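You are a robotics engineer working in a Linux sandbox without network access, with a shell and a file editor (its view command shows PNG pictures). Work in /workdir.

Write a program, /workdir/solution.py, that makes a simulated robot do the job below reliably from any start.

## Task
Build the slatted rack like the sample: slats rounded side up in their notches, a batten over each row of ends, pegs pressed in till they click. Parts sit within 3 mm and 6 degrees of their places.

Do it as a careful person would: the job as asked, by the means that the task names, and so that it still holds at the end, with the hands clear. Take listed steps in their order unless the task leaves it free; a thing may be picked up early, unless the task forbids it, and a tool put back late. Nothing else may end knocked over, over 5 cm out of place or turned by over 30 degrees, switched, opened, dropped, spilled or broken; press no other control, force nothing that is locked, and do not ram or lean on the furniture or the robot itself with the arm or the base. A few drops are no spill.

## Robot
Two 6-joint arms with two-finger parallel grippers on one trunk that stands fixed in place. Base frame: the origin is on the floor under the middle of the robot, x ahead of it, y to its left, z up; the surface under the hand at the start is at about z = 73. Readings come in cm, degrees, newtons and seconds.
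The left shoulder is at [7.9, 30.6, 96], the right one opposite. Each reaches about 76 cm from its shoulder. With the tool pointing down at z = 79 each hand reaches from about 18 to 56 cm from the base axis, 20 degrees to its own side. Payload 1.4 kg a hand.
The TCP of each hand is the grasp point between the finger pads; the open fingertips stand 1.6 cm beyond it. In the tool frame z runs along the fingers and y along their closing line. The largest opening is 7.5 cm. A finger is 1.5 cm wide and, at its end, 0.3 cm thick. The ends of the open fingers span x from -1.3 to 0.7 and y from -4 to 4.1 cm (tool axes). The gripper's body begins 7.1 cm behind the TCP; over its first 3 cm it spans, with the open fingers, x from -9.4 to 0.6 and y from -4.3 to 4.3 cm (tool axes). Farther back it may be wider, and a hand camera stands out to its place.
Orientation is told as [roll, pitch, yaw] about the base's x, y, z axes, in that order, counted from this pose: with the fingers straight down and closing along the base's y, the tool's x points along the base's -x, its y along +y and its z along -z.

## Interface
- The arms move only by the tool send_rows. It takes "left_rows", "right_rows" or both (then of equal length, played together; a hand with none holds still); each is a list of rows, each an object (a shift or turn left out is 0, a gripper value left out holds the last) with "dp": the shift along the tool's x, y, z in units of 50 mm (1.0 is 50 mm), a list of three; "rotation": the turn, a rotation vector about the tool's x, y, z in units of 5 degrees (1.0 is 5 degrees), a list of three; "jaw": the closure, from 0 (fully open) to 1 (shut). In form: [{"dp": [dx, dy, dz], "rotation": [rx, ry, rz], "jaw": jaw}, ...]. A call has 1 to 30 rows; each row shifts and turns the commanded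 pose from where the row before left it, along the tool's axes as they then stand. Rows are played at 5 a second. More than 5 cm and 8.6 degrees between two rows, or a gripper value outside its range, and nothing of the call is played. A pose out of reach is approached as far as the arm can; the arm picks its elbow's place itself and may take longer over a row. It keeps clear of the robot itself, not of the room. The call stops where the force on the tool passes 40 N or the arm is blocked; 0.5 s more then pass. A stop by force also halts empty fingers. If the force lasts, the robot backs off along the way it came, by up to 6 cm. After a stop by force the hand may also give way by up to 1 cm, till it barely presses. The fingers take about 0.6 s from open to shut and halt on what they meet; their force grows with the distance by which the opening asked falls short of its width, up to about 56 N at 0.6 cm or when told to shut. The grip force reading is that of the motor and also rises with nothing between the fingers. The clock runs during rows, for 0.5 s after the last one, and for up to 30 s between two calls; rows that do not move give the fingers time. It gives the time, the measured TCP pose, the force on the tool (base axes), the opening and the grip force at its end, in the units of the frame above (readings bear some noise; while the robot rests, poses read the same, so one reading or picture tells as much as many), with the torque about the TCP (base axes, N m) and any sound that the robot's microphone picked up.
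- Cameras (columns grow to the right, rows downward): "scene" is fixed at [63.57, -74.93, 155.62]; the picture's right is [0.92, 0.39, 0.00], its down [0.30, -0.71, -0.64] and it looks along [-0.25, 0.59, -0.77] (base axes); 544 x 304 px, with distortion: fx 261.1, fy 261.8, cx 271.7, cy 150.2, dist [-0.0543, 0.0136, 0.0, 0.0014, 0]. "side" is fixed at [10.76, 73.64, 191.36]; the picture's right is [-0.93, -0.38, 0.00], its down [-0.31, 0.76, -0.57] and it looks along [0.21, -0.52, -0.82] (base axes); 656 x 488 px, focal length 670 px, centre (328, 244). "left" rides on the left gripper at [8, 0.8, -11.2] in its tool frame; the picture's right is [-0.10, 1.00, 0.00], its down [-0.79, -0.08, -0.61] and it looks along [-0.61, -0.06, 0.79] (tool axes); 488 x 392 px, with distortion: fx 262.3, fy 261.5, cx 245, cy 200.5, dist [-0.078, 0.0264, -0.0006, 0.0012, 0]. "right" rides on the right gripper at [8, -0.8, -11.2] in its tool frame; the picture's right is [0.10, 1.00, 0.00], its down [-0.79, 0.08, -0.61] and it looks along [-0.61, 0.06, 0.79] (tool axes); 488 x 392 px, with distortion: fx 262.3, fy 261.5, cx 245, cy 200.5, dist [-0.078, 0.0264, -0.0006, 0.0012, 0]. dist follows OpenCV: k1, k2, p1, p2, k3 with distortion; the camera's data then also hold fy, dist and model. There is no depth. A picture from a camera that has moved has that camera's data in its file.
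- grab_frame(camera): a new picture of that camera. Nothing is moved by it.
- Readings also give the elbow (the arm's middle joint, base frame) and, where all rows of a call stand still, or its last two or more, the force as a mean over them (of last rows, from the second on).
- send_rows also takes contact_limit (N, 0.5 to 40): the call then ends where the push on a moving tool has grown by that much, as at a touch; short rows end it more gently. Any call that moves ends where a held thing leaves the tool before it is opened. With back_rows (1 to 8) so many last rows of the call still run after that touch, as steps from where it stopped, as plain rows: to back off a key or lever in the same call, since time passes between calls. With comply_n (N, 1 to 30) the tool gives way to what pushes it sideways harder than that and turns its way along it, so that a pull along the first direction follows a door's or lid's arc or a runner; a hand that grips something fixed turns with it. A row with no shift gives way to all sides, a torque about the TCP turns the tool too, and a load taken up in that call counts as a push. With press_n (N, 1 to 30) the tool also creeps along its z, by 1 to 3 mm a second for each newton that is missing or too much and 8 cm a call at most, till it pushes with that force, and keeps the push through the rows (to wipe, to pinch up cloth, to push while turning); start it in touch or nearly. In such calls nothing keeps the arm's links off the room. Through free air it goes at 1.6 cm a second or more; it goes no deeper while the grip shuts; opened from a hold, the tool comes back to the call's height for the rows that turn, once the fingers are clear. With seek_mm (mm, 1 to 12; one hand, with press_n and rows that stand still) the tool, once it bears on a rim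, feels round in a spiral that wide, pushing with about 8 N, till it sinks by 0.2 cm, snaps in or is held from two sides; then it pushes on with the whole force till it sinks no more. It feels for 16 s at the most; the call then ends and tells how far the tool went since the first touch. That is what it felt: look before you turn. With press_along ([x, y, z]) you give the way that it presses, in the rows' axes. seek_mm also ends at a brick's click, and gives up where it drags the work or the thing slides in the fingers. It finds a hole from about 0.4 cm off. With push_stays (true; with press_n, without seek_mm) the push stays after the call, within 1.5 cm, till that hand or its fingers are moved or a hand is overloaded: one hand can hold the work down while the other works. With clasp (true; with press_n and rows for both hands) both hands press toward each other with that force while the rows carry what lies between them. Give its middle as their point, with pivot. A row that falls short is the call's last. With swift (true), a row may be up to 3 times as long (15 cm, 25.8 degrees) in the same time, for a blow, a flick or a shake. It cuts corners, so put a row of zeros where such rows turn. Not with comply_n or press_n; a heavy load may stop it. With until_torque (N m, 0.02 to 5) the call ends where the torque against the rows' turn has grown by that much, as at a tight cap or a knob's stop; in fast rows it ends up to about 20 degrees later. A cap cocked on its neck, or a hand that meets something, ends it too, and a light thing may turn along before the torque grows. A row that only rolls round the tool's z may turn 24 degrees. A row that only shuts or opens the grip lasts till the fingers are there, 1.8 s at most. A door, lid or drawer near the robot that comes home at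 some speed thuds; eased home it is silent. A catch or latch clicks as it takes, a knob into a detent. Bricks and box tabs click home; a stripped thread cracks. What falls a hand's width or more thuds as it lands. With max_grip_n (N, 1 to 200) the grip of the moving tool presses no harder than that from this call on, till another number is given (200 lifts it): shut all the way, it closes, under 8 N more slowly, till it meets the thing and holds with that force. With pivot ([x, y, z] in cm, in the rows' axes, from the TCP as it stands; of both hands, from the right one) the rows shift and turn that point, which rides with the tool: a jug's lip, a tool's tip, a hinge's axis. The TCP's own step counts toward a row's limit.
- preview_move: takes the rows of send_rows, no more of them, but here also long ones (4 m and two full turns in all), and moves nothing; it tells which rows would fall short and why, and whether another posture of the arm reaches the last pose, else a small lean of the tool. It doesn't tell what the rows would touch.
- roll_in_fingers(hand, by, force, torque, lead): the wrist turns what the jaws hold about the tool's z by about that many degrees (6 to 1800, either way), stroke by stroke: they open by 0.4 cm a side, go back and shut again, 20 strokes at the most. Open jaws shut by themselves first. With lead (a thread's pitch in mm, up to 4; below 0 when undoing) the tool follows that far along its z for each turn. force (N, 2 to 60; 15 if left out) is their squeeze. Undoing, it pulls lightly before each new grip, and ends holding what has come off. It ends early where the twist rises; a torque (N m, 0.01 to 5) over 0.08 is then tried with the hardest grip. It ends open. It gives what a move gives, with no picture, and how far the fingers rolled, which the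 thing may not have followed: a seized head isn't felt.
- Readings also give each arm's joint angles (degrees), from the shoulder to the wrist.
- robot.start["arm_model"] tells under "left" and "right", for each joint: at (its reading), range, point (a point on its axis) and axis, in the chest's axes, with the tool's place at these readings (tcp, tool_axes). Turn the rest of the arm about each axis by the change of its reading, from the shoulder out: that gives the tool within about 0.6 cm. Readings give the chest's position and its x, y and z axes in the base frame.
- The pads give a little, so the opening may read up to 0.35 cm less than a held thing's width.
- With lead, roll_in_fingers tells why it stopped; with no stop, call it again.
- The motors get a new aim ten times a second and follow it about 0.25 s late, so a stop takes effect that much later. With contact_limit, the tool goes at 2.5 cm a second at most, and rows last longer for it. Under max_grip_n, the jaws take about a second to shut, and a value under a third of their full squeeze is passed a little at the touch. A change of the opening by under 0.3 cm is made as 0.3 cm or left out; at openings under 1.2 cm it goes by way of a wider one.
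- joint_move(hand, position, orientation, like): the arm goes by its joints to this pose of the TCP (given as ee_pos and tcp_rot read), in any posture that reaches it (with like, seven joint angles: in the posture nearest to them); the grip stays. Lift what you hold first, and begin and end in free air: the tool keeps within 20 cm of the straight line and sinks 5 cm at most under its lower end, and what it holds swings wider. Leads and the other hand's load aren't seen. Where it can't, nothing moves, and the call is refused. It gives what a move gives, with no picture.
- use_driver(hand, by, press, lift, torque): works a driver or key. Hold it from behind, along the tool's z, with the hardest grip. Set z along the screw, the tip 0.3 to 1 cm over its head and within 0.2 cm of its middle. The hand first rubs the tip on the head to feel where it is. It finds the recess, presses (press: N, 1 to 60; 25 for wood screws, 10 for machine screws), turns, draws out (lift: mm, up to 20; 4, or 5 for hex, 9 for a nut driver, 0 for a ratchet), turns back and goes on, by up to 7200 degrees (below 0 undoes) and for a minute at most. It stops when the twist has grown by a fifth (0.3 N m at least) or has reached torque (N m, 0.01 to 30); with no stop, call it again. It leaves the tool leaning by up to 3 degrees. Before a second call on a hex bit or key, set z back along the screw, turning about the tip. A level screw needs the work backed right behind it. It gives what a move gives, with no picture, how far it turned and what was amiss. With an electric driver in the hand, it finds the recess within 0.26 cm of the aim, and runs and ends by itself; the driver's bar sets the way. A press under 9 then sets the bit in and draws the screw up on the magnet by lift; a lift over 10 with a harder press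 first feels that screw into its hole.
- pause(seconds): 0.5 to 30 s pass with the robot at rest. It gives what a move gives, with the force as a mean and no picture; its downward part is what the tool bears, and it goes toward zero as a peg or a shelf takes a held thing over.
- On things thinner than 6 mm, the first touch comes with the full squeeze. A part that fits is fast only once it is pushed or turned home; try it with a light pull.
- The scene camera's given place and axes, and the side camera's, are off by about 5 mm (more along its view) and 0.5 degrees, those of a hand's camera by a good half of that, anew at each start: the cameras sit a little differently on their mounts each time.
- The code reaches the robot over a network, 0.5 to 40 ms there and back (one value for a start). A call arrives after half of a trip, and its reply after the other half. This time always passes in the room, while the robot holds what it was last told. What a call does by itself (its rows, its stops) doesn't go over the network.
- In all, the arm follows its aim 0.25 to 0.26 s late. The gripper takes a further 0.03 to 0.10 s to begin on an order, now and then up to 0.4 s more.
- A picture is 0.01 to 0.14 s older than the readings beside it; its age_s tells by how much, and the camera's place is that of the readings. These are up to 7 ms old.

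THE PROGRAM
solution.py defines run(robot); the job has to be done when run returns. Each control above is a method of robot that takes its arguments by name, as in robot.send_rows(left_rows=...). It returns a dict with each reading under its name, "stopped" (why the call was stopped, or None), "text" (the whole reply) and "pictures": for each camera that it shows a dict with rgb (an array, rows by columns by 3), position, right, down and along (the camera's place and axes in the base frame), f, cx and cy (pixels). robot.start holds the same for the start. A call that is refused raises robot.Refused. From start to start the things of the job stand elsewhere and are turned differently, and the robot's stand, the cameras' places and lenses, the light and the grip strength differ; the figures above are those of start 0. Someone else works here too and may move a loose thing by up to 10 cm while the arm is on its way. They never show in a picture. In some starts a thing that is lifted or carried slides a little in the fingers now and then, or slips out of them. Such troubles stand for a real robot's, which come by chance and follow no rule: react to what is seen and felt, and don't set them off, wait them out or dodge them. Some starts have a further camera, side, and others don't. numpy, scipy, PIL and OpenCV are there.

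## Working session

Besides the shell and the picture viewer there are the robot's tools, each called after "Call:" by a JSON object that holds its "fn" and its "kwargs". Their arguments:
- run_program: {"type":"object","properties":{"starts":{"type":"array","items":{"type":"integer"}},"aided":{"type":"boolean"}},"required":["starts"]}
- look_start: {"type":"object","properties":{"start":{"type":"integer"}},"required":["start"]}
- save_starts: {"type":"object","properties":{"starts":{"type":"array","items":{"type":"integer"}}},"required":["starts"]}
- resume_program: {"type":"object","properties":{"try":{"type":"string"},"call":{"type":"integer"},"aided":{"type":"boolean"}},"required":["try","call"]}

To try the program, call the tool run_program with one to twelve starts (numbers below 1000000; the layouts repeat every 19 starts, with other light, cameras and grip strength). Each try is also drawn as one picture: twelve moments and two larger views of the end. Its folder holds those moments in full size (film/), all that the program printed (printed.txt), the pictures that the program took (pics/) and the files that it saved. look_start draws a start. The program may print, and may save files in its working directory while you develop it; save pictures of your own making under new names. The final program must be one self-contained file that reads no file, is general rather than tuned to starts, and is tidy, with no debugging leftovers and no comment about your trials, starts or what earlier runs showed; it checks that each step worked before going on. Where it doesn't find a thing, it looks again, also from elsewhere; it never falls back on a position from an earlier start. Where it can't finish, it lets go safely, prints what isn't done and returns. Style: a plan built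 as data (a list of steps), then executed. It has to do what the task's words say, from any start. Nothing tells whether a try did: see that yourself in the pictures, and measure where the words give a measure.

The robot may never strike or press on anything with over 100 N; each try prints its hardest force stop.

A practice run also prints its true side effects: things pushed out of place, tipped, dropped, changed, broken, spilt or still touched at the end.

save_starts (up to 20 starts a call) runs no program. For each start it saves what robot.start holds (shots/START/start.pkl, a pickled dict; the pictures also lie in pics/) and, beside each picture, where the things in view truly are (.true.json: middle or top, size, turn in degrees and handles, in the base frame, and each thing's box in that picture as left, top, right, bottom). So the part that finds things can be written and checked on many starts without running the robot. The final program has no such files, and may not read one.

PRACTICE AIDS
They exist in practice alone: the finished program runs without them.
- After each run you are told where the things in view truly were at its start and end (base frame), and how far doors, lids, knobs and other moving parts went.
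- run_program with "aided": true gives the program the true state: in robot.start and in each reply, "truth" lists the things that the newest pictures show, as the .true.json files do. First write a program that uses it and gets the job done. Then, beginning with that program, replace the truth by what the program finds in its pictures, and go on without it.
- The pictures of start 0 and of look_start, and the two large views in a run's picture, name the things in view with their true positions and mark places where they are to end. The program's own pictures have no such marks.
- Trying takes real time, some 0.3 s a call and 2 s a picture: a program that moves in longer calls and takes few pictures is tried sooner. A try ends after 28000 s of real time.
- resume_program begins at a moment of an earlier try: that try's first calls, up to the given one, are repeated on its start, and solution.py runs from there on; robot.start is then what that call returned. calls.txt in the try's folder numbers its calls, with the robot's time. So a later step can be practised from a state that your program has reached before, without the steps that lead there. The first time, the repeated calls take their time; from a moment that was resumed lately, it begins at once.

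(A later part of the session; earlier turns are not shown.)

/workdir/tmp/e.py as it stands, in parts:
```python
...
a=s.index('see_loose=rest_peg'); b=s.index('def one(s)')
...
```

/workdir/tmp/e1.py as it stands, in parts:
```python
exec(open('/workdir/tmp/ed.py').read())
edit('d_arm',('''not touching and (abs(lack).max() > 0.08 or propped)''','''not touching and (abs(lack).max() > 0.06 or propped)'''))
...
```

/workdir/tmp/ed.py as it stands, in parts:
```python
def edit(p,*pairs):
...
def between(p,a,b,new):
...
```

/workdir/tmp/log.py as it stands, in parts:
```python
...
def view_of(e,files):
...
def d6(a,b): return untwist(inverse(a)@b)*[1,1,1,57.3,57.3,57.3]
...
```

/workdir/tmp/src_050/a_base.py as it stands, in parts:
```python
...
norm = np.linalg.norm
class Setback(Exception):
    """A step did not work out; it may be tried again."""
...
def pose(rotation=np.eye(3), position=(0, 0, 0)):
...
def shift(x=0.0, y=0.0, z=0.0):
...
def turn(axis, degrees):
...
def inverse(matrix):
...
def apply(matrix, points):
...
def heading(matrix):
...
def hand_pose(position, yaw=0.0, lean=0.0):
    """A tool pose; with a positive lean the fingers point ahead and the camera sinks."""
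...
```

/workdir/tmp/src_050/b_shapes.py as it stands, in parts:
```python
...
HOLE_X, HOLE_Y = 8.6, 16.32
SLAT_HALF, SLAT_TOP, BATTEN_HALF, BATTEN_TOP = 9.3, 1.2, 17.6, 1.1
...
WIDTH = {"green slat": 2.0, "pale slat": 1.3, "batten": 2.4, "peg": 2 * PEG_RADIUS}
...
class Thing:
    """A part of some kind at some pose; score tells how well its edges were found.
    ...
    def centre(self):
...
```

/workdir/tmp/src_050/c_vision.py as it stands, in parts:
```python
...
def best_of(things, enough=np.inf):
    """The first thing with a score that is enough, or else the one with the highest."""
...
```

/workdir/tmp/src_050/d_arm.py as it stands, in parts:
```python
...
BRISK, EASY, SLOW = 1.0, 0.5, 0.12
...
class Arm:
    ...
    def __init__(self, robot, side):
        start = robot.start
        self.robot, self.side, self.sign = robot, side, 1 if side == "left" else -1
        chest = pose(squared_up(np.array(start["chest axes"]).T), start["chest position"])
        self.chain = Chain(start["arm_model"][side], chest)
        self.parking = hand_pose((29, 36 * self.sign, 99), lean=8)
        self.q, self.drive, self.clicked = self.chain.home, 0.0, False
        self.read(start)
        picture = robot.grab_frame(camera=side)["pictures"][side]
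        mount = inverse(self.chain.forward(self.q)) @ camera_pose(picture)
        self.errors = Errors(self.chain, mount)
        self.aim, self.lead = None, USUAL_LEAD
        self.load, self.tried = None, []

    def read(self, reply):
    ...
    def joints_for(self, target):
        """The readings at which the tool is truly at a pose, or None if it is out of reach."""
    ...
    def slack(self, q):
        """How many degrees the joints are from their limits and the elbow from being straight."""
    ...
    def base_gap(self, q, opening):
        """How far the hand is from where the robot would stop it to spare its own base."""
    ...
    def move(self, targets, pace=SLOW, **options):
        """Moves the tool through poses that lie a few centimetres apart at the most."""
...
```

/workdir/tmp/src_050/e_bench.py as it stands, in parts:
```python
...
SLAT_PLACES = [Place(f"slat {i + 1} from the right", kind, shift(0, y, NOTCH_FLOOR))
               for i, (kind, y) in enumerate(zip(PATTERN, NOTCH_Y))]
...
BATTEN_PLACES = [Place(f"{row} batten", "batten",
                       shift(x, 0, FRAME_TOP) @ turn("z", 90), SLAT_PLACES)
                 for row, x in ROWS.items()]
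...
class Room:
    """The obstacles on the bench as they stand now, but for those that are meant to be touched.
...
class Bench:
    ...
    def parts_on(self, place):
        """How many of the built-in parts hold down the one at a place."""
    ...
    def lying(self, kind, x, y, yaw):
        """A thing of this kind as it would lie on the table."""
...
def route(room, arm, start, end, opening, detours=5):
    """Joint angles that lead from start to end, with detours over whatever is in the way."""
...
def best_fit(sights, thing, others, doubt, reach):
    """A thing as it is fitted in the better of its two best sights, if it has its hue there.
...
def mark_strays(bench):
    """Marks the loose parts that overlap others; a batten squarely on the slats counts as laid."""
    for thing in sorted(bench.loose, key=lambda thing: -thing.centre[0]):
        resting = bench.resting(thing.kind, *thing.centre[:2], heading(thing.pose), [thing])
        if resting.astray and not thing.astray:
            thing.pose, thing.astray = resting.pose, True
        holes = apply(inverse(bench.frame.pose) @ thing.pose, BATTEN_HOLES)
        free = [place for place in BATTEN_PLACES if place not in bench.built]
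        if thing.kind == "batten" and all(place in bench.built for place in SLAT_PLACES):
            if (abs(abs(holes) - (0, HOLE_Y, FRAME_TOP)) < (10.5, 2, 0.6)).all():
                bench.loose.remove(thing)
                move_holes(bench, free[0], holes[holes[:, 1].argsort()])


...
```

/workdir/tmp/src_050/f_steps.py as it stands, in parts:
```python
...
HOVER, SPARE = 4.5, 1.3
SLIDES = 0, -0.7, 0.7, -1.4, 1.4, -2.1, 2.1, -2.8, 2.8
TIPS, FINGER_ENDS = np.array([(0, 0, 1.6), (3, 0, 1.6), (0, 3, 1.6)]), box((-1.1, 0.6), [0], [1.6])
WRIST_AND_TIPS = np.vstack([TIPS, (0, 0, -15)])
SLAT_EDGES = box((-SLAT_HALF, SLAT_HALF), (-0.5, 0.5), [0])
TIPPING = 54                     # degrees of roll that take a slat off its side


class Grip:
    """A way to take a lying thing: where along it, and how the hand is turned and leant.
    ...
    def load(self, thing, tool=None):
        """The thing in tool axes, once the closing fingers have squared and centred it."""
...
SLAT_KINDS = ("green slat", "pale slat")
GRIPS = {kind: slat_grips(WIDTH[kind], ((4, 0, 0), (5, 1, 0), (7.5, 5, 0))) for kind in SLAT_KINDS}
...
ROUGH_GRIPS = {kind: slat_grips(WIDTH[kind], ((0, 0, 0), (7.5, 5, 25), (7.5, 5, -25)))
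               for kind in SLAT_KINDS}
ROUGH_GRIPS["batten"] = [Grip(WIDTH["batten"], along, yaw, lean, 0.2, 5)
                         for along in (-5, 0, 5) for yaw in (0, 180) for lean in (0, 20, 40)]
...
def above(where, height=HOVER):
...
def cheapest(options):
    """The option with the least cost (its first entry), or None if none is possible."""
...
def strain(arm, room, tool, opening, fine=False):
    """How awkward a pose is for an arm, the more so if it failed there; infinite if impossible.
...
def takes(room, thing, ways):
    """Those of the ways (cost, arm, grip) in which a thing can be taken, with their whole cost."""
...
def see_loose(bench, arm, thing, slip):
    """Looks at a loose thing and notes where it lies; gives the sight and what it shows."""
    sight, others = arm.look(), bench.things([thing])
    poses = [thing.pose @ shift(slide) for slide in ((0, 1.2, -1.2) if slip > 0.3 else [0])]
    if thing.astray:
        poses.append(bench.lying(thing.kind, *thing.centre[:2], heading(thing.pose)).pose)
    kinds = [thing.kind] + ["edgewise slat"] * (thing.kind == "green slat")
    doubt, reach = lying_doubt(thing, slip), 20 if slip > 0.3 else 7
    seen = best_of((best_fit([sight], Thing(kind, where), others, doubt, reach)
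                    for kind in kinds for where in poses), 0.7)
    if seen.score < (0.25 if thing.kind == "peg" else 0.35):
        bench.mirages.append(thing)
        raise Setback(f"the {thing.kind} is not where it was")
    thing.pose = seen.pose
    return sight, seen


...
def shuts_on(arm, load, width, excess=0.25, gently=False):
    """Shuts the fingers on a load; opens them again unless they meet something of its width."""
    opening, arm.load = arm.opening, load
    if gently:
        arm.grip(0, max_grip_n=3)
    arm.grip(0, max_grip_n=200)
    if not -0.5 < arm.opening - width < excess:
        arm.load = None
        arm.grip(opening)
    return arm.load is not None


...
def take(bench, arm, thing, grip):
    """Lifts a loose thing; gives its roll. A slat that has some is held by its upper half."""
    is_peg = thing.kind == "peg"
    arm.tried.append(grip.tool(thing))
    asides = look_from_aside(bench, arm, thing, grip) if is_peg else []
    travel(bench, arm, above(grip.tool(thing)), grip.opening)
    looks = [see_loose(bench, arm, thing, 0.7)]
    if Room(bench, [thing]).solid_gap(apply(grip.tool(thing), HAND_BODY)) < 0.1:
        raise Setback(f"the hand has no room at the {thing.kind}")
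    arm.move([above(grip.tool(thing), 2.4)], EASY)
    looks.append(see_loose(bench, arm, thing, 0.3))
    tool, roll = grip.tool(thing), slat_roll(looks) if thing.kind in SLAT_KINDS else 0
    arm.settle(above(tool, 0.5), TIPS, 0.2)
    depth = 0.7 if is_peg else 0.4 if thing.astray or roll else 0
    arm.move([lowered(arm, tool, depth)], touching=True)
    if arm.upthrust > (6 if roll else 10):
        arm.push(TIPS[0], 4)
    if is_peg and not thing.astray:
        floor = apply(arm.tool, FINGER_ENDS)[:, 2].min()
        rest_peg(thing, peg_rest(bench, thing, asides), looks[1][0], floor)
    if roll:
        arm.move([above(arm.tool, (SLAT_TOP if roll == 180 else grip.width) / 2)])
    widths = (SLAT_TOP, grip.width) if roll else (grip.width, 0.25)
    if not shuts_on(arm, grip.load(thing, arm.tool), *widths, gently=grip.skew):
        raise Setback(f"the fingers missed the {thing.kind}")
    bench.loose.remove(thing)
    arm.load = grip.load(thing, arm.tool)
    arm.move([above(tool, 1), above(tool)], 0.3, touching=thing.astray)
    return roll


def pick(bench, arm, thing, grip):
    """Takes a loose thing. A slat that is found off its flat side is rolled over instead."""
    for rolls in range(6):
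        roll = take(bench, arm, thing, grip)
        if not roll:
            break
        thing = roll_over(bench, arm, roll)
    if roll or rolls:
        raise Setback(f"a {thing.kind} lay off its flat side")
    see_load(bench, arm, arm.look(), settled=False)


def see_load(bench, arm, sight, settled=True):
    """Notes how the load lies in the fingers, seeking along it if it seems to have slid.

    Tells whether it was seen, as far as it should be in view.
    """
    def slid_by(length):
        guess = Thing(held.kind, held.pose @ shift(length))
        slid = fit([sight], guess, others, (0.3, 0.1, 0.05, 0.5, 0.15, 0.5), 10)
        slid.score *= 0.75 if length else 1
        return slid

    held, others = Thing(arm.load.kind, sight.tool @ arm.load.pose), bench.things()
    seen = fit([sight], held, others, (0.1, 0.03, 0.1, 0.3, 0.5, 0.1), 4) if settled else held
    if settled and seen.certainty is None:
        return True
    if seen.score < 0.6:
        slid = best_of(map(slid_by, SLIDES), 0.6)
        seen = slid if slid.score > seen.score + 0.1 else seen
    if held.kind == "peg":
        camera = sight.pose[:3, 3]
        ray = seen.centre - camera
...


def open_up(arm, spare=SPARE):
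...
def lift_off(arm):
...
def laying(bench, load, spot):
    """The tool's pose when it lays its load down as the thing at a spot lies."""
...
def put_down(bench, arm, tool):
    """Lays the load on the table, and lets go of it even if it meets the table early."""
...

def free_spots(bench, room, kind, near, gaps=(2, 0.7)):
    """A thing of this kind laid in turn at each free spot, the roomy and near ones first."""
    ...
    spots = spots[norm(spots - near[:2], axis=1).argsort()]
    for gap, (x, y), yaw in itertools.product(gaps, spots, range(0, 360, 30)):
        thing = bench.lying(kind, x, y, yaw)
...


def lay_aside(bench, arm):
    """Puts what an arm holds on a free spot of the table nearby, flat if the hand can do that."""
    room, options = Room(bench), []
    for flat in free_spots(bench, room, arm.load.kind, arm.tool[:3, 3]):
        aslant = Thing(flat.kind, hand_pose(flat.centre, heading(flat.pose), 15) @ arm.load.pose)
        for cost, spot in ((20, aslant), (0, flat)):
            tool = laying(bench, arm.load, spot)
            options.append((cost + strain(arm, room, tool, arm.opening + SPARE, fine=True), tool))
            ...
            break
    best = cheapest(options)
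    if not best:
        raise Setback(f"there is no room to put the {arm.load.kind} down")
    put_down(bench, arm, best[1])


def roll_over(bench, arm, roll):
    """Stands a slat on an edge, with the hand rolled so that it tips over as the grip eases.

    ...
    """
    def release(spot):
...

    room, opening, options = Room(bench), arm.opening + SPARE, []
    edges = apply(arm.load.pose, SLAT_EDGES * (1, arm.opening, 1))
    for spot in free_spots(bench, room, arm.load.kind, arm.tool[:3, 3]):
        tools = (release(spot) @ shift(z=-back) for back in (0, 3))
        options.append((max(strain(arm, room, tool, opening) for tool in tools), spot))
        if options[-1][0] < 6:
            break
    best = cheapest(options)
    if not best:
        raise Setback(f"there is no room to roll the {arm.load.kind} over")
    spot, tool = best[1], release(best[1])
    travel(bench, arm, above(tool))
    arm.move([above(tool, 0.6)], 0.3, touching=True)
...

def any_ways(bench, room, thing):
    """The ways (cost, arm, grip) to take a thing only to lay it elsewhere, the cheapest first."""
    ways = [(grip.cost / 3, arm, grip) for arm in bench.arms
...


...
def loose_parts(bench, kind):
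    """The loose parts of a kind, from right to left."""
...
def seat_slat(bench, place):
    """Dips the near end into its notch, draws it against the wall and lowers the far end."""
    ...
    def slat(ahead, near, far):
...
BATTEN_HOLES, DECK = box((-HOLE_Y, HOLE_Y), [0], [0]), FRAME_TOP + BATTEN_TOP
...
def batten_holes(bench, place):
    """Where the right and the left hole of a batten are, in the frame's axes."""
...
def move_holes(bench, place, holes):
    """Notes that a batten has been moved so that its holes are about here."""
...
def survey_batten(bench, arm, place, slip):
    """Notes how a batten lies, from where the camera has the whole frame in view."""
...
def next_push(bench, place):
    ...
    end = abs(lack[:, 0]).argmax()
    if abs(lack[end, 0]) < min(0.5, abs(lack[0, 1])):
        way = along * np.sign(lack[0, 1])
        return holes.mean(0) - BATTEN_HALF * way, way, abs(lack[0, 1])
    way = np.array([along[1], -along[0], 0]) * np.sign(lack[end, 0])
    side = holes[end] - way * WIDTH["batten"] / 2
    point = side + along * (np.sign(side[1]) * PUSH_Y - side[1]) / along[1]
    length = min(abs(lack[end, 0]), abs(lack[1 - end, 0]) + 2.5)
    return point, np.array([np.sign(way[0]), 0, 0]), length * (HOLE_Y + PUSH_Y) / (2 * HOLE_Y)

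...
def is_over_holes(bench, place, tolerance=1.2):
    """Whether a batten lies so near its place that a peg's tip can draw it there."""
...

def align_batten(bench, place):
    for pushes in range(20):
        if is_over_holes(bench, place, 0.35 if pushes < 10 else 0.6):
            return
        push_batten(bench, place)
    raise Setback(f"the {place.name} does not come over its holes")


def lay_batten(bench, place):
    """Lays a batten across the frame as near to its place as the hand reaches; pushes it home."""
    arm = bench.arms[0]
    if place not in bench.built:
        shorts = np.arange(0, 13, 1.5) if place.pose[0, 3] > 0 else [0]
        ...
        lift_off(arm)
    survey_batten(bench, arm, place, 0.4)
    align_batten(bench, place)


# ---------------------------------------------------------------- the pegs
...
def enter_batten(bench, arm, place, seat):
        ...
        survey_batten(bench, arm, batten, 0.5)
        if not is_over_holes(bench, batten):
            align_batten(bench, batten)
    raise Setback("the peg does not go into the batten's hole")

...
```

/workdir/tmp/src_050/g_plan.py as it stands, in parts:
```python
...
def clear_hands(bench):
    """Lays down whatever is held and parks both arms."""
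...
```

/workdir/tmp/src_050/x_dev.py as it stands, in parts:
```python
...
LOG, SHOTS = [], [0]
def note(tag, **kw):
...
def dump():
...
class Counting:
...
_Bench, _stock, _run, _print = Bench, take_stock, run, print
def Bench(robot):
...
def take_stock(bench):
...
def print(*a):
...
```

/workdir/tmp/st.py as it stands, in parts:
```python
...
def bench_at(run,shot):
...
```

```bash
cd /workdir && sed -n 215,330p src/c_vision.py; cat tmp/ed.py; diff <(sed -n '/^def best_fit/,/^def lying_doubt/p' tmp/src_048/e_bench.py) <(sed -n '/^def best_fit/,/^def lying_doubt/p' src/e_bench.py)
```

```text
    thing.score = min(np.linalg.eigvals(shares).real.min(), thing.share)
    return thing


def presence(view, thing, others):
    """The share of a thing that has its own hue in a view rather than that of what lies behind."""
    middle = np.mean(thing.shape.solids[0], axis=0)
    points = apply(inverse(view.pose) @ thing.pose, middle + 0.6 * (thing.shape.points - middle))
    pixels = view.pixels(np.vstack([points[view.shows(points)], points[:1]]))
    own, behind = (paint(scene, view.pose[:3, 3], view.rays(pixels))[1] @ OPPONENT[1:].T
                   for scene in ([thing, *others], others))
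    seen = hues(view.sample(pixels[:, None])[:, 0, :3])
    votes = norm(seen - own, axis=1) < norm(seen - behind, axis=1)
    votes = votes[norm(own - behind, axis=1) > 0.25]
    return (votes.sum() + 2) / (len(votes) + 4)


def ring_marks(view, slat):
    """How dark the rings of a slat's nodes are along its right edge, middle and left edge."""
    half, top = slat.shape.corners.max(0)[1:]
    points = box(np.arange(-6, 6, 0.04), (-0.75 * half, 0, 0.75 * half), [top - 0.1])
    points[:, 2] -= 0.3 * (points[:, 1] / half) ** 2
    points, stretch = apply(inverse(view.pose) @ slat.pose, points), np.ones((15, 1))
    light = np.log(view.sample(view.pixels(points).reshape(-1, 3, 2))[..., 1])
    clear = cv2.erode(view.shows(points).reshape(-1, 3).astype(np.uint8), stretch)
    return (cv2.morphologyEx(light, cv2.MORPH_BLACKHAT, stretch) * clear).max(0)


def best_of(things, enough=np.inf):
    """The first thing with a score that is enough, or else the one with the highest."""
    best = None
    for thing in things:
        if best is None or thing.score > best.score:
            best = thing
        if best.score > enough:
            break
    return best


def likeness(view, kind):
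    """For each pixel: from 1 for the colour of this kind of part to -1 for another."""
    hue, wanted = hues(view.image) - TABLE_HUE, OPPONENT[1:] @ SHAPES[kind].colour - TABLE_HUE
    amount = hue @ wanted / (wanted @ wanted)
    aside = abs(hue @ (wanted[1], -wanted[0])) / (wanted @ wanted) / np.maximum(amount, 0.7)
    like = ((amount - 0.35) / 0.25).clip(0, 1) * ((0.6 - aside) / 0.2).clip(0, 1)
    if kind in ("pale slat", "peg"):
        red = view.image[..., 0]
        glint = red / cv2.morphologyEx(red, cv2.MORPH_OPEN, np.ones((19, 19))) * (red > 200)
        like = np.maximum(like, ((glint - 1.15) / 0.15).clip(0, 1) * (hue[..., 0] > -0.15))
    return 2 * like - 1


def novelty(view, kind, scene):
    """The likeness to a kind of part, as far as the things of a scene do not account for it."""
    rows, columns = view.hidden.shape
    pixels = box(np.arange(1, columns, 3), np.arange(1, rows, 3), [0])[:, :2]
    depth, colour = paint(scene, view.pose[:3, 3], view.rays(pixels))
    layers = np.c_[colour @ OPPONENT[1:].T, np.isfinite(depth)].reshape(-1, (rows + 1) // 3, 3)
    layers = cv2.resize(layers.transpose(1, 0, 2), (columns, rows), interpolation=cv2.INTER_NEAREST)
    expected, seen, own = layers[..., :2], hues(view.image), OPPONENT[1:] @ SHAPES[kind].colour
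    nearer = ((norm(seen - expected, axis=2) - norm(seen - own, axis=2)) / 0.08).clip(-1, 1)
    like = likeness(view, kind)
    telling = norm(expected - own, axis=2) > 0.15
    return np.where(layers[..., 2], np.minimum(like, nearer) * telling, like)


def floor_grid(region, cell, height):
    xs, ys = (np.arange(low, high, cell) for low, high in region)
    return np.stack(np.meshgrid(xs, ys, [height], indexing="ij"), -1)[:, :, 0]


def chart(view, values, grid, others):
    """Per-pixel values laid out on a grid of points; 0 where these are hidden or out of view."""
    seen_from = inverse(view.pose)
    taken = [apply(seen_from @ thing.pose, solid)
             for thing in others for solid in thing.shape.solids]
    values = (values * (view.hidden + view.cover(taken) == 0)).astype(np.float32)
    points = apply(seen_from, grid.reshape(-1, 3))
    pixels = view.pixels(points).astype(np.float32).reshape(*grid.shape[:2], 2)
    shown = view.shows(points).reshape(grid.shape[:2])
    return cv2.remap(values, pixels, None, cv2.INTER_LINEAR) * shown


def stencil(kind, yaw, cell):
    """A kind's outline from above, as weights that are positive in it and negative around it."""
    half = int((norm(SHAPES[kind].corners[:, :2], axis=1).max() + 1.2) / cell)
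    inside = np.zeros((2 * half + 1, 2 * half + 1), np.uint8)
    for solid in SHAPES[kind].solids:
        outline = (apply(turn("z", yaw), solid)[:, 1::-1] / cell + half) * 16
        cv2.fillConvexPoly(inside, cv2.convexHull(outline.astype(np.int32)), 1, shift=4)
    distance = cv2.distanceTransform(1 - inside, cv2.DIST_L2, 3) * cell
    around = (distance > 0.2) & (distance < 1.1)
    return ((inside / inside.sum() - around / around.sum()) / 2).astype(np.float32)


def spot(views, maps, kind, others, height, region, most):
    """Likely places (x, y, yaw, likelihood) of a kind of part, from its likeness in each view."""
    cell, yaws = {"frame": (0.5, range(-45, 46, 3)), "batten": (0.4, range(-90, 90, 2)),
                  "peg": (0.2, range(0, 360, 15))}.get(kind, (0.3, range(-90, 90, 3)))
    grid = floor_grid(region, cell, height)
    votes = np.array([chart(view, values, grid, others) for view, values in zip(views, maps)])
    weights = [(30 / norm(grid - view.pose[:3, 3], axis=2)) ** 6 for view in views] * (votes != 0)
    votes = ((votes * weights).sum(0) / (weights.sum(0) + 1e-9)).astype(np.float32)
    scores = np.array([cv2.filter2D(votes, -1, stencil(kind, yaw, cell), borderType=0)
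                       for yaw in yaws])
    best, places = scores.max(0), []
    while len(places) < most and best.max() > 0.3:
        i, j = np.unravel_index(best.argmax(), best.shape)
        x, y, yaw = *grid[i, j, :2], yaws[scores[:, i, j].argmax()]
        places.append((x, y, yaw, best[i, j]))
        local = apply(inverse(shift(x, y) @ turn("z", yaw)), grid)
        best[(abs(local) < abs(SHAPES[kind].corners).max(0) + (1.0, 0.6, np.inf)).all(2)] = 0
    return places

def edit(p,*pairs):
    p='/workdir/src/'+p+'.py'; s=open(p).read()
    for a,b in pairs:
        assert s.count(a)>=1,(p,a[:60]); s=s.replace(a,b)
    open(p,'w').write(s)
def between(p,a,b,new):
    p='/workdir/src/'+p+'.py'; s=open(p).read(); i=s.index(a); j=s.index(b,i) if b else len(s); open(p,'w').write(s[:i]+new+s[j:])
4c4
<     A slat's sides count for something even if an end is lost against a pale background.
---
>     The sides of a long part count for something even if its ends are not made out.
8c8
<         if thing.kind.endswith("slat"):
---
>         if not thing.kind.endswith("peg"):
```

```bash
cd /workdir && cat > tmp/e51.py <<'E'
exec(open('/workdir/tmp/ed.py').read())
edit('d_arm', ("        self.load, self.tried = None, []\n", "        self.load, self.source, self.tried = None, None, []\n"))
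edit('e_bench',
('''        resting = bench.resting(thing.kind, *thing.centre[:2], heading(thing.pose), [thing])
''','''        raised = [thing, *(other for other in bench.loose if other.astray)]
        resting = bench.resting(thing.kind, *thing.centre[:2], heading(thing.pose), raised)
'''),
("< (10.5, 2, 0.6)).all()", "< (10.5, 1.8, 0.6)).all()"))
edit('f_steps',
('''ROUGH_GRIPS["batten"] = [''','''FLIP_GRIPS = {kind: Grip(WIDTH[kind], -5, 0, 50, 0.1, 0) for kind in SLAT_KINDS}
ROUGH_GRIPS["batten"] = ['''),
('''    poses = [thing.pose @ shift(slide) for slide in ((0, 1.2, -1.2) if slip > 0.3 else [0])]
''','''    slides = SLIDES[:1 if slip <= 0.3 else 3 if thing.kind == "peg" else None]
    poses = [thing.pose @ shift(1.7 * slide) for slide in slides]
'''),
('''    if seen.score < (0.25 if thing.kind == "peg" else 0.35):
''','''    if seen.score < (0.25 if thing.kind == "peg" else 0.35) or norm(seen.centre - thing.centre) > 4:
'''),
("SLIDES = 0, -0.7, 0.7, -1.4, 1.4, -2.1, 2.1, -2.8, 2.8\n", "SLIDES = [0] + [sign * 0.7 * count for count in range(1, 9) for sign in (-1, 1)]\n"),
("slid = best_of(map(slid_by, SLIDES), 0.6)", "slid = best_of(map(slid_by, SLIDES[:9]), 0.6)"),
("    opening, arm.load = arm.opening, load\n", "    opening, arm.load, arm.source = arm.opening, load, arm.tool\n"),
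('"""Lifts a loose thing; gives its roll. A slat that has some is held by its upper half."""',
 '"""Lifts a loose thing; gives its roll. A slat on its side is held by its upper half."""'),
('''    depth = 0.7 if is_peg else 0.4 if thing.astray or roll else 0
''','''    edgewise = abs(roll) == 90
    depth = 0.7 if is_peg else 0.4 if thing.astray or edgewise else 0
'''),
("if arm.upthrust > (6 if roll else 10):", "if arm.upthrust > (6 if edgewise else 10):"),
('''    if roll:
        arm.move([above(arm.tool, (SLAT_TOP if roll == 180 else grip.width) / 2)])
    widths = (SLAT_TOP, grip.width) if roll else (grip.width, 0.25)
''','''    if edgewise:
        arm.move([above(arm.tool, grip.width / 2)])
    widths = (SLAT_TOP, grip.width) if edgewise else (grip.width, 0.25)
'''),
('''    """Takes a loose thing. A slat that is found off its flat side is rolled over instead."""
    for rolls in range(6):
        roll = take(bench, arm, thing, grip)
        if not roll:
            break
        thing = roll_over(bench, arm, roll)
''','''    """Takes a loose thing. A slat that is found off its flat side is turned over instead."""
    for rolls in range(6):
        roll = take(bench, arm, thing, grip)
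        if not roll:
            break
        if roll != 180:
            thing = roll_over(bench, arm, roll)
        elif grip is FLIP_GRIPS[thing.kind]:
            flip_over(bench, arm, thing)
        else:
            thing, grip = lay_for_flip(bench, arm), FLIP_GRIPS[thing.kind]
'''),
('''    """Puts what an arm holds on a free spot of the table nearby, flat if the hand can do that."""
    room, options = Room(bench), []
''','''    """Puts what an arm holds on a free spot of the table nearby, flat if the hand can do that.

    If there is none, it goes back to where it was taken from.
    """
    room, options = Room(bench), [(1000, arm.source)]
'''),
('''    best = cheapest(options)
    if not best:
        raise Setback(f"there is no room to put the {arm.load.kind} down")
    put_down(bench, arm, best[1])
''','''    put_down(bench, arm, cheapest(options)[1])


def working_spot(bench, arm, tools_at):
    """A free spot for the load, nearby, at which the arm easily takes all the poses of a job."""
    room, options = Room(bench), []
    for spot in free_spots(bench, room, arm.load.kind, arm.tool[:3, 3]):
        tools = tools_at(spot)
        if all(arm.joints_for(tool) is not None for tool in tools):
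            options.append((max(strain(arm, room, t, arm.opening + SPARE) for t in tools), spot))
            if options[-1][0] < 6:
                break
    best = cheapest(options)
    if not best:
        raise Setback(f"there is no room to turn the {arm.load.kind} over")
    return best[1]
'''),
('''    room, opening, options = Room(bench), arm.opening + SPARE, []
    edges = apply(arm.load.pose, SLAT_EDGES * (1, arm.opening, 1))
    for spot in free_spots(bench, room, arm.load.kind, arm.tool[:3, 3]):
        tools = (release(spot) @ shift(z=-back) for back in (0, 3))
        options.append((max(strain(arm, room, tool, opening) for tool in tools), spot))
        if options[-1][0] < 6:
            break
    best = cheapest(options)
    if not best:
        raise Setback(f"there is no room to roll the {arm.load.kind} over")
    spot, tool = best[1], release(best[1])
''','''    edges = apply(arm.load.pose, SLAT_EDGES * (1, arm.opening, 1))
    spot = working_spot(bench, arm, lambda spot: [release(spot), release(spot) @ shift(z=-3)])
    tool = release(spot)
'''),
('''def any_ways(bench, room, thing):
''','''def flipping(slat):
    """The tool's poses that swing a slat till it hangs past upright, and then lay it over."""
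    grip = FLIP_GRIPS[slat.kind]
    length = SLAT_HALF - grip.pad[0]
    swing = [(-7, length + 2.5, lean) for lean in np.linspace(grip.lean, -grip.lean, 5)]
    arc = [(-SLAT_HALF - length * np.cos(angle), length * np.sin(angle) + 0.9, lean) for angle, lean
           in zip(np.radians(np.linspace(2 * grip.lean, 180, 6)), np.linspace(-grip.lean, 0, 6))]
    level = shift(*slat.centre) @ turn("z", heading(slat.pose))
    return [level @ hand_pose((x, 0, z), 0, lean) @ shift(z=-0.9) for x, z, lean in swing + arc]


def lay_for_flip(bench, arm):
    """Lays a held slat where the arm has room to turn it end over end; gives it as it lies."""
    def tools_at(spot):
        return [*flipping(spot), FLIP_GRIPS[spot.kind].tool(spot), laying(bench, arm.load, spot)]

    arm.load.pose = arm.load.pose @ turn("z", 180 * (arm.load.pose[0, 0] > 0))
    put_down(bench, arm, tools_at(working_spot(bench, arm, tools_at))[-1])
    return bench.loose[-1]


def flip_over(bench, arm, slat):
    """Turns a held slat end over end on its spot; the table pivots it in the lightened grip."""
    tools = flipping(slat)
    arm.move(tools[:5], EASY)
    arm.grip(0, max_grip_n=10)
    arm.move(tools[5:], 0.3, touching=True)
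    open_up(arm)
    lift_off(arm)
    bench.loose.append(slat)


def any_ways(bench, room, thing):
'''),
('''    if abs(lack[end, 0]) < min(0.5, abs(lack[0, 1])):
        way = along * np.sign(lack[0, 1])
        return holes.mean(0) - BATTEN_HALF * way, way, abs(lack[0, 1])
''','''    aside = lack[:, 1].mean()
    if abs(lack[end, 0]) < min(0.5, abs(aside)) or abs(aside) > 1.3:
        way = along * np.sign(aside)
        return holes.mean(0) - BATTEN_HALF * way, way, abs(aside)
'''),
('''    length = min(abs(lack[end, 0]), abs(lack[1 - end, 0]) + 2.5)
''','''    length = min(abs(lack[end, 0]), abs(lack[1 - end, 0]) + 2.5, 9)
'''),
('''def align_batten(bench, place):
    for pushes in range(20):
        if is_over_holes(bench, place, 0.35 if pushes < 10 else 0.6):
            return
''','''def align_batten(bench, place):
    """Pushes a batten over its holes; tells whether it got there.

    It cannot once an end has left the frame's side, for it would catch on that.
    """
    for pushes in range(20):
        if is_over_holes(bench, place, 0.35 if pushes < 10 else 0.6):
            return True
        reaches = abs(batten_holes(bench, place)[:, 1])
        if reaches.min() < HOLE_Y - 2.3 and not bench.parts_on(place):
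            return False
'''),
('''    survey_batten(bench, arm, place, 0.4)
    align_batten(bench, place)
''','''    survey_batten(bench, arm, place, 0.4)
    if not align_batten(bench, place):
        bench.loose.append(Thing("batten", bench.frame.pose @ bench.built.pop(place), 1.0, True))
'''),
('''        if not is_over_holes(bench, batten):
            align_batten(bench, batten)
''','''        if not is_over_holes(bench, batten) and not align_batten(bench, batten):
            break
'''))
E
python tmp/e51.py && cat tmp/lib.py | head -20 && cat > tmp/t51.py <<'E'
exec(open('/workdir/tmp/st.py').read())
import time
# least |hole y| in all surveys
rows=[]
for d in sorted(glob.glob('runs/048_*')+glob.glob('runs/050_*')):
    L=pickle.load(open(d+'/log.pkl','rb'))
    m=[np.array(e['miss']) for e in L if e['tag']=='batten']
    if m: rows.append((d[-2:], round(float(min(min(-(x[0,1]), x[1,1]) for x in m)),1), round(float(max(abs(x[:,1].mean()) for x in m)),1), round(float(min(x[:,0].min() for x in m)),1)))
print(rows)
# 74: shot 70 with more slides
L,files=load('050_start74')
e=[e for e in L if e['tag']=='fit' and e['number']==70][0]; v=view_of(e,files); others=[Thing(*o) for o in e['others']]
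for s in SLIDES:
    t=best_fit([v],Thing(e['kind'],e['guess']@shift(1.7*s)),others,e['doubt'],e['reach']); print(round(1.7*s,1),round(float(t.score),2),round(float(d6(e['guess'],t.pose)[0]),1),end=' | ')
print()
# 62: grips for the swung batten
b,L=bench_at('050_start62',108)
pl=BATTEN_PLACES[0]; m=[e for e in L if e['tag']=='batten' and e['shot']==108][0]['miss']
move_holes(b,pl,apply(pl.pose,BATTEN_HOLES)+m); t=Thing('batten',b.frame.pose@b.built.pop(pl),1,True); b.loose=[x for x in b.loose if not(x.kind=='batten' and x.centre[0]>38)]+[t]
print([(round(c,1),a.side,g.pad[0],g.yaw,g.lean) for c,a,g in any_ways(b,Room(b,[t]),t)[:4]])
# flip spots
for run,shot in (('050_start64',158),('050_start64',76),('050_start63',20),('050_start67',30),('050_start74',20),('050_start69',30)):
    b,L=bench_at(run,shot)
    for arm in b.arms:
        t=min((x for x in b.loose if x.kind.endswith('slat')),key=lambda x:norm(x.centre[:2]-(45,35*arm.sign))); b.loose.remove(t)
        g=GRIPS[t.kind][1]; arm.load=g.load(t); arm.q=arm.joints_for(hand_pose((42,30*arm.sign,80),0,10))
        f=lambda spot:[*flipping(spot), FLIP_GRIPS[spot.kind].tool(spot), laying(b, arm.load, spot)]
        t0=time.time()
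        try:
            s=working_spot(b,arm,f); print(run,shot,arm.side,s.centre[:2],round(heading(s.pose)),round(max(strain(arm,Room(b),x,2.6) for x in f(s)),1),round(time.time()-t0,1))
        except Setback as x: print(run,shot,arm.side,x,round(time.time()-t0,1))
        b.loose.append(t); arm.load=None
E
OMP_NUM_THREADS=1 timeout 280 python tmp/t51.py 2>&1 | tail -30
```

```text
import sys,pickle,glob,json,time,os
os.chdir('/workdir')
for f in sorted(glob.glob('src/[a-w]_*.py')): exec(compile(open(f).read(),f,'exec'))
np.set_printoptions(precision=2,suppress=True,linewidth=170)
def mosaic(ims,cols,path='tmp/a.png',k=1):
    ims=[cv2.resize(i,None,fx=k,fy=k,interpolation=cv2.INTER_CUBIC if k>1 else cv2.INTER_AREA) if k!=1 else i for i in ims]
    while len(ims)%cols: ims.append(ims[0]*0)
    cv2.imwrite(path,np.vstack([np.hstack(ims[i:i+cols]) for i in range(0,len(ims),cols)])[:,:,::-1])
def draw(view,things,others=(),k=2,crop=None,mask=False):
    im=cv2.resize(np.clip(view.image-4,0,255).astype(np.uint8),None,fx=k,fy=k,interpolation=cv2.INTER_CUBIC)
    if mask:
        cs,_=cv2.findContours(cv2.resize(view.hidden,None,fx=k,fy=k,interpolation=0),cv2.RETR_LIST,cv2.CHAIN_APPROX_SIMPLE); cv2.drawContours(im,cs,-1,(0,200,255),1)
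    for t in things:
        idx,steps,sides=expected_edges(view,t,list(others)+list(things))
        if not len(idx): continue
        px,ac,_=image_edges(view,t,idx); off=find_edges(view,t,px,ac,steps,sides,2)
        for p,o in zip(px,off):
            x,y=((p+.5)*k-.5).round().astype(int); im[max(y-(k>1),0):y+1,max(x-(k>1),0):x+1]=(0,0,255) if abs(o)<0.9 else (255,0,0)
    if crop: im=im[crop[1]*k:crop[3]*k,crop[0]*k:crop[2]*k]
    return im
[('50', -2.6, 1.9, -10.5), ('51', -1.2, 1.1, -9.2), ('52', -0.3, 0.3, -4.4), ('53', -1.2, 1.0, -9.1), ('54', -0.1, 0.1, -1.8), ('55', -0.1, 0.1, -0.1), ('56', -0.4, 0.3, -4.0), ('57', -0.2, 0.1, -4.6), ('58', -1.4, 1.3, -10.5), ('59', -0.2, 0.1, -3.3), ('60', -0.4, 0.3, -4.7), ('61', -0.9, 0.7, -7.5), ('62', -4.8, 2.7, -15.3), ('63', -0.7, 0.7, -7.6), ('65', -0.2, 0.2, -2.0), ('66', -0.3, 0.2, -4.7), ('67', -0.2, 0.2, -0.3), ('68', -1.3, 1.0, -9.3), ('69', -1.3, 1.3, -10.3), ('70', -1.1, 1.0, -8.9), ('71', -0.2, 0.2, -4.3), ('78', -0.2, 0.1, -3.6)]
0.0 0.37 -0.4 | -1.2 0.34 -0.0 | 1.2 0.33 0.4 | -2.4 0.48 -2.4 | 2.4 0.13 3.6 | -3.6 0.85 -4.8 | 3.6 0.15 3.9 | -4.8 0.93 -5.0 | 4.8 0.08 5.1 | -6.0 0.84 -5.2 | 6.0 0.0 9.0 | -7.1 0.84 -5.3 | 7.1 0.0 9.3 | -8.3 0.83 -5.6 | 8.3 0.0 9.4 | -9.5 0.82 -5.8 | 9.5 0.0 9.7 | 
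[(np.float64(1.7), 'left', np.float64(10.5), 180, 20), (np.float64(1.8), 'left', np.float64(10.5), 180, 40), (np.float64(2.0), 'left', np.float64(10.5), 180, 30), (np.float64(3.3), 'left', np.int64(5), 180, 40)]
050_start64 158 right there is no room to turn the green slat over 2.3
050_start64 158 left there is no room to turn the green slat over 2.0
050_start64 76 right there is no room to turn the green slat over 2.1
050_start64 76 left there is no room to turn the green slat over 1.3
050_start63 20 right there is no room to turn the green slat over 1.3
050_start63 20 left there is no room to turn the pale slat over 1.3
050_start67 30 right there is no room to turn the green slat over 1.1
050_start67 30 left there is no room to turn the green slat over 1.4
050_start74 20 right there is no room to turn the green slat over 0.9
050_start74 20 left there is no room to turn the pale slat over 0.9
050_start69 30 right there is no room to turn the green slat over 0.8
050_start69 30 left there is no room to turn the pale slat over 0.9
```

```bash
cd /workdir && cat > tmp/t52.py <<'E'
exec(open('/workdir/tmp/st.py').read())
b,L=bench_at('050_start64',158); arm=b.arms[1]
print(np.degrees(arm.chain.limits))
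for x,y in ((32,32),(40,32),(48,32),(56,32)):
    for yaw in range(-120,121,30):
        lo=[l for l in range(-90,91,5) if (q:=arm.joints_for(hand_pose((x,y,74.5),yaw,l))) is not None and arm.slack(q)>4 and arm.base_gap(q,2.6)>.5]
        hi=[l for l in range(-90,91,5) if (q:=arm.joints_for(hand_pose((x,y,89.5),yaw,l))) is not None and arm.slack(q)>4]
        print((x,y),yaw,'low',lo[:1],lo[-1:],'high',hi[:1],hi[-1:],end=' ; ' if yaw%90 else '\n')
    print()
E
OMP_NUM_THREADS=1 timeout 280 python tmp/t52.py 2>&1 | tail -30
```

```text
[[-148.  -88.    2.  -88.    2. -118.]
 [ 173.  118.  175.   88.  178.  118.]]
(32, 32) -120 low [-80] [-10] high [-80] [-10] ; (32, 32) -90 low [-80] [35] high [-70] [35]
(32, 32) -60 low [-60] [70] high [-40] [70] ; (32, 32) -30 low [-45] [55] high [-25] [70] ; (32, 32) 0 low [-40] [40] high [-20] [55]
(32, 32) 30 low [-45] [45] high [-25] [60] ; (32, 32) 60 low [-55] [80] high [-35] [80] ; (32, 32) 90 low [-75] [45] high [-60] [45]
(32, 32) 120 low [-85] [5] high [-85] [5] ; 
(40, 32) -120 low [-80] [-15] high [-80] [-15] ; (40, 32) -90 low [-75] [40] high [-65] [40]
(40, 32) -60 low [-45] [75] high [-30] [75] ; (40, 32) -30 low [-30] [65] high [-15] [80] ; (40, 32) 0 low [-30] [55] high [-10] [70]
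(40, 32) 30 low [-30] [60] high [-15] [80] ; (40, 32) 60 low [-45] [80] high [-25] [80] ; (40, 32) 90 low [-65] [50] high [-55] [50]
(40, 32) 120 low [-75] [0] high [-75] [0] ; 
(48, 32) -120 low [-60] [-25] high [-60] [-25] ; (48, 32) -90 low [-65] [45] high [-55] [40]
(48, 32) -60 low [-30] [75] high [-10] [75] ; (48, 32) -30 low [-15] [70] high [0] [85] ; (48, 32) 0 low [-15] [65] high [0] [80]
(48, 32) 30 low [-15] [70] high [0] [80] ; (48, 32) 60 low [-25] [85] high [-5] [85] ; (48, 32) 90 low [-55] [55] high [-40] [50]
(48, 32) 120 low [-75] [-5] high [-75] [-5] ; 
(56, 32) -120 low [] [] high [] [] ; (56, 32) -90 low [-40] [45] high [] []
(56, 32) -60 low [0] [80] high [15] [80] ; (56, 32) -30 low [5] [75] high [15] [90] ; (56, 32) 0 low [5] [70] high [15] [85]
(56, 32) 30 low [5] [75] high [15] [85] ; (56, 32) 60 low [0] [85] high [15] [90] ; (56, 32) 90 low [-25] [55] high [] []
(56, 32) 120 low [-65] [-10] high [-65] [-10] ; 
```

```bash
cd /workdir && cat > tmp/t53.py <<'E'
exec(open('/workdir/tmp/st.py').read())
b,L=bench_at('050_start64',158); b.loose=[]
room=Room(b)
for arm in b.arms[1:]:
  for x,y in ((32,32),(36,32),(40,32),(44,32),(36,40),(40,24)):
    for yaw in (-90,-75,-60,60,75,90):
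        s=b.lying('pale slat',x,y*arm.sign,yaw); T=[FLIP_GRIPS[s.kind].tool(s),*flipping(s)]
        print((x,y),yaw,' '.join('X' if arm.joints_for(t) is None else f'{strain(arm,room,t,2.6):.0f}' for t in T))
E
OMP_NUM_THREADS=1 timeout 280 python tmp/t53.py 2>&1 | tail -40
```

```text
(32, 32) -90 X X X 0 0 0 0 0 0 0 0 0
(32, 32) -75 X X 0 0 0 0 0 0 0 0 0 0
(32, 32) -60 1 10 0 0 0 inf 6 1 0 0 0 0
(32, 32) 60 1 0 0 0 0 inf inf 8 0 0 0 0
(32, 32) 75 14 X 0 0 0 5 1 0 0 0 0 0
(32, 32) 90 X X 3 0 0 0 0 0 0 0 0 0
(36, 32) -90 X X 15 0 0 0 0 0 0 0 0 0
(36, 32) -75 X X 0 0 0 0 0 0 0 0 0 0
(36, 32) -60 1 0 0 0 0 inf inf 7 0 0 0 0
(36, 32) 60 1 0 0 0 1 X inf inf 2 0 0 0
(36, 32) 75 2 11 0 0 0 inf 4 1 0 0 0 0
(36, 32) 90 X X 0 0 0 0 0 0 0 0 0 0
(40, 32) -90 X X 8 0 0 0 0 0 0 0 0 0
(40, 32) -75 10 X 0 0 0 5 1 0 0 0 0 0
(40, 32) -60 1 0 0 0 1 X inf inf 4 0 0 0
(40, 32) 60 1 0 0 0 6 X X X inf 0 0 0
(40, 32) 75 1 1 0 0 0 inf inf 6 0 0 0 0
(40, 32) 90 X X 0 0 0 0 0 0 0 0 0 0
(44, 32) -90 X X inf 0 0 0 0 0 0 0 0 0
(44, 32) -75 2 inf 0 0 0 inf 9 5 0 0 0 0
(44, 32) -60 1 0 0 0 inf X X X inf 0 0 0
(44, 32) 60 1 0 0 0 inf X X X X 5 0 0
(44, 32) 75 inf 0 0 0 1 X inf inf 5 0 0 0
(44, 32) 90 X X 4 0 0 0 0 0 0 0 0 0
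(36, 40) -90 X X X 10 0 0 0 0 0 0 0 0
(36, 40) -75 X X 11 0 0 0 0 0 0 0 0 0
(36, 40) -60 X X 0 0 0 2 0 0 0 0 0 0
(36, 40) 60 1 0 0 0 inf X X X inf 0 0 0
(36, 40) 75 1 0 0 0 2 X X inf 5 0 0 0
(36, 40) 90 1 6 0 0 0 inf 6 2 0 0 0 0
(40, 24) -90 14 X 0 0 0 3 0 0 0 0 0 inf
(40, 24) -75 1 0 0 0 1 X inf inf 4 0 0 inf
(40, 24) -60 1 0 0 0 inf X X X inf 0 0 inf
(40, 24) 60 2 0 0 0 0 inf inf inf 0 0 0 0
(40, 24) 75 X X 0 0 0 0 0 0 0 0 0 0
(40, 24) 90 X X X 0 0 0 0 0 0 0 0 0
```

```bash
cd /workdir && cat > tmp/e52.py <<'E'
exec(open('/workdir/tmp/ed.py').read())
edit('f_steps',
('''FLIP_GRIPS = {kind: Grip(WIDTH[kind], -5, 0, 50, 0.1, 0) for kind in SLAT_KINDS}
''',''),
('''        if roll != 180:
            thing = roll_over(bench, arm, roll)
        elif grip is FLIP_GRIPS[thing.kind]:
            flip_over(bench, arm, thing)
        else:
            thing, grip = lay_for_flip(bench, arm), FLIP_GRIPS[thing.kind]
''','''        thing = flip_over(bench, arm) if roll == 180 else roll_over(bench, arm, roll)
'''),
('''TIPPING = 54                     # degrees of roll that take a slat off its side
''','''TIPPING = 54                     # degrees of roll that take a slat off its side
FLIP = np.linspace(98, 180, 7)   # degrees of pitch as a slat is laid over
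'''))
between('f_steps','def flipping(slat):','def any_ways(','''def flip_over(bench, arm):
    """Hangs an upturned slat just past upright and lays it over, pivoting in a lightened grip.

    Gives the slat as it should then lie.
    """
    def arc(spot):
        foot = shift(*spot.centre) @ turn("z", heading(spot.pose)) @ shift(-SLAT_HALF, 0, 0.7)
        return [foot @ shift(-length * np.cos(pitch), 0, length * np.sin(pitch))
                @ hand_pose((0, 0, 0), 0, lean) @ shift(z=-0.9)
                for pitch, lean in zip(np.radians(FLIP), leans)]

    held = arm.load.pose @ turn("z", 180 * (arm.load.pose[0, 0] > 0))
    length = SLAT_HALF - apply(inverse(held), (0, 0, 0.9))[0]
    if length < SLAT_HALF + 3:
        raise Setback(f"the {arm.load.kind} is held too near its middle to be turned over")
    leans = np.linspace(np.degrees(np.arcsin(held[2, 0])) - FLIP[0], -20, len(FLIP))
    spot = working_spot(bench, arm, arc)
    tools = arc(spot)
    travel(bench, arm, above(tools[0], 3))
    arm.grip(0, max_grip_n=10)
    arm.move([above(tools[0], 0.5), *tools[1:]], 0.3, touching=True)
    open_up(arm)
    lift_off(arm)
    bench.loose.append(Thing(spot.kind, spot.pose, 1.0))
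    return bench.loose[-1]


''')
E
python tmp/e52.py && cat > tmp/t54.py <<'E'
exec(open('/workdir/tmp/st.py').read())
import time
class Done(Exception): pass
def travel(b,arm,target,opening=None):
    way=route(Room(b),arm,arm.q,arm.joints_for(target),arm.opening); raise Done(f'{target[:3,3]} vias {len(way)}')
_ws=working_spot
def working_spot(b,arm,f):
    s=_ws(b,arm,f); print('h',round(heading(s.pose)),'cost',round(max(strain(arm,Room(b),x,2.6) for x in f(s)),1),end=' '); return s
for run,shot in (('050_start64',158),('050_start63',20),('050_start74',20),('050_start69',30)):
    b,L=bench_at(run,shot)
    for arm in b.arms:
      for gi in (0,1,2,16):
        t=min((x for x in b.loose if x.kind.endswith('slat')),key=lambda x:norm(x.centre[:2]-(45,35*arm.sign))); b.loose.remove(t)
        g=GRIPS[t.kind][gi]; arm.load=g.load(t); arm.q=arm.joints_for(hand_pose((42,30*arm.sign,79),0,g.lean)); arm.opening=1.3
        t0=time.time(); print(run[-2:],arm.side,g.yaw,g.lean,end=': ')
        try: flip_over(b,arm)
        except (Setback,Done) as x: print(x,round(time.time()-t0,1))
        b.loose.append(t); arm.load=None
E
OMP_NUM_THREADS=1 timeout 280 python tmp/t54.py 2>&1 | tail -40
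```

```text
64 right 0 12: h -90 cost 15.4 [ 40.  -15.5  90.1] vias 4 2.0
64 right 0 22: h -90 cost 0.0 [ 40.  -19.5  90.2] vias 3 0.4
64 right 0 32: h 90 cost 0.0 [ 40.  -36.6  90.4] vias 4 0.4
64 right 180 22: h -90 cost 0.0 [ 40.  -19.4  90.3] vias 3 0.4
64 left 0 12: there is no room to turn the green slat over 1.2
64 left 0 22: h 120 cost 6.0 [43.3 28.3 90.2] vias 2 1.1
64 left 0 32: h 120 cost 0.0 [43.3 28.3 90.4] vias 2 1.0
64 left 180 22: h 120 cost 3.2 [43.3 28.3 90.3] vias 2 0.9
63 right 0 12: there is no room to turn the green slat over 0.9
63 right 0 22: there is no room to turn the green slat over 0.9
63 right 0 32: there is no room to turn the green slat over 1.0
63 right 180 22: there is no room to turn the green slat over 0.9
63 left 0 12: there is no room to turn the pale slat over 0.9
63 left 0 22: there is no room to turn the pale slat over 0.9
63 left 0 32: there is no room to turn the pale slat over 0.9
63 left 180 22: there is no room to turn the pale slat over 0.9
74 right 0 12: there is no room to turn the green slat over 0.7
74 right 0 22: h -90 cost 5.4 [ 32.  -15.5  90.3] vias 2 0.6
74 right 0 32: h -90 cost 5.4 [ 32.  -15.4  90.4] vias 2 0.7
74 right 180 22: h -90 cost 5.4 [ 32.  -15.4  90.3] vias 2 0.6
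74 left 0 12: there is no room to turn the pale slat over 0.7
74 left 0 22: h -90 cost 0.6 [52.  44.5 90.3] vias 2 0.7
74 left 0 32: h -90 cost 0.6 [52.  44.6 90.4] vias 2 0.7
74 left 180 22: h -90 cost 0.6 [52.  44.5 90.3] vias 2 0.7
69 right 0 12: there is no room to turn the green slat over 0.9
69 right 0 22: there is no room to turn the green slat over 0.9
69 right 0 32: h 90 cost 5.4 [ 44.  -36.6  90.2] vias 2 0.8
69 right 180 22: there is no room to turn the green slat over 0.9
69 left 0 12: there is no room to turn the pale slat over 0.9
69 left 0 22: h -90 cost 0.0 [44.  40.6 90.1] vias 3 0.5
69 left 0 32: h 90 cost 0.0 [44.  23.4 90.2] vias 3 0.5
69 left 180 22: h -90 cost 0.0 [44.  40.5 90.1] vias 3 0.5
```

```bash
cd /workdir && cat > tmp/e53.py <<'E'
exec(open('/workdir/tmp/ed.py').read())
edit('f_steps',
("def free_spots(bench, room, kind, near, gaps=(2, 0.7)):","def free_spots(bench, room, kind, near, gaps=(2, 0.7), yaw_step=30):"),
("itertools.product(gaps, spots, range(0, 360, 30))","itertools.product(gaps, spots, range(0, 360, yaw_step))"),
('''    for spot in free_spots(bench, room, arm.load.kind, arm.tool[:3, 3]):
        tools = tools_at(spot)''','''    for spot in free_spots(bench, room, arm.load.kind, arm.tool[:3, 3], yaw_step=15):
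        tools = tools_at(spot)'''))
E
python tmp/e53.py && cat > tmp/x_flip.py <<'E'

_take = take
def take(*a):
    r = _take(*a); _print(f'roll{r}@{SHOTS[0]}', end=' '); return r
def run(robot):
    note('start', start=robot.start)
    b = Bench(Counting(robot))
    try:
        clear_hands(b); take_stock(b)
        for place in SLAT_PLACES[:2]:
            try: seat_slat(b, place)
            except Setback as e: print(e); clear_hands(b); take_stock(b)
        for kind, arm in (('pale slat', b.arms[0]), ('green slat', b.arms[0])):
            try:
                ways = [(c, a, g, t) for t in loose_parts(b, kind) for c, a, g in takes(Room(b, [t]), t, [(g.cost, a, g) for a in b.arms for g in GRIPS[kind]])]
                _, arm, grip, thing = cheapest((c + 0.2 * t.centre[1], a, g, t) for c, a, g, t in ways)
                pick(b, arm, thing, grip); _print(kind, arm.side, grip.lean, 'flip', end=' ')
                thing = flip_over(b, arm)
                _, arm, grip = cheapest(takes(Room(b, [thing]), thing, [(g.cost, a, g) for a in b.arms for g in GRIPS[kind]]))
                pick(b, arm, thing, grip)
            except Setback as e: print(e)
            clear_hands(b)
    except Exception: _print(traceback.format_exc()[-900:])
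    finally: dump()
E
python tmp/mk.py tmp/x_flip.py
```

```text
(no output)
```

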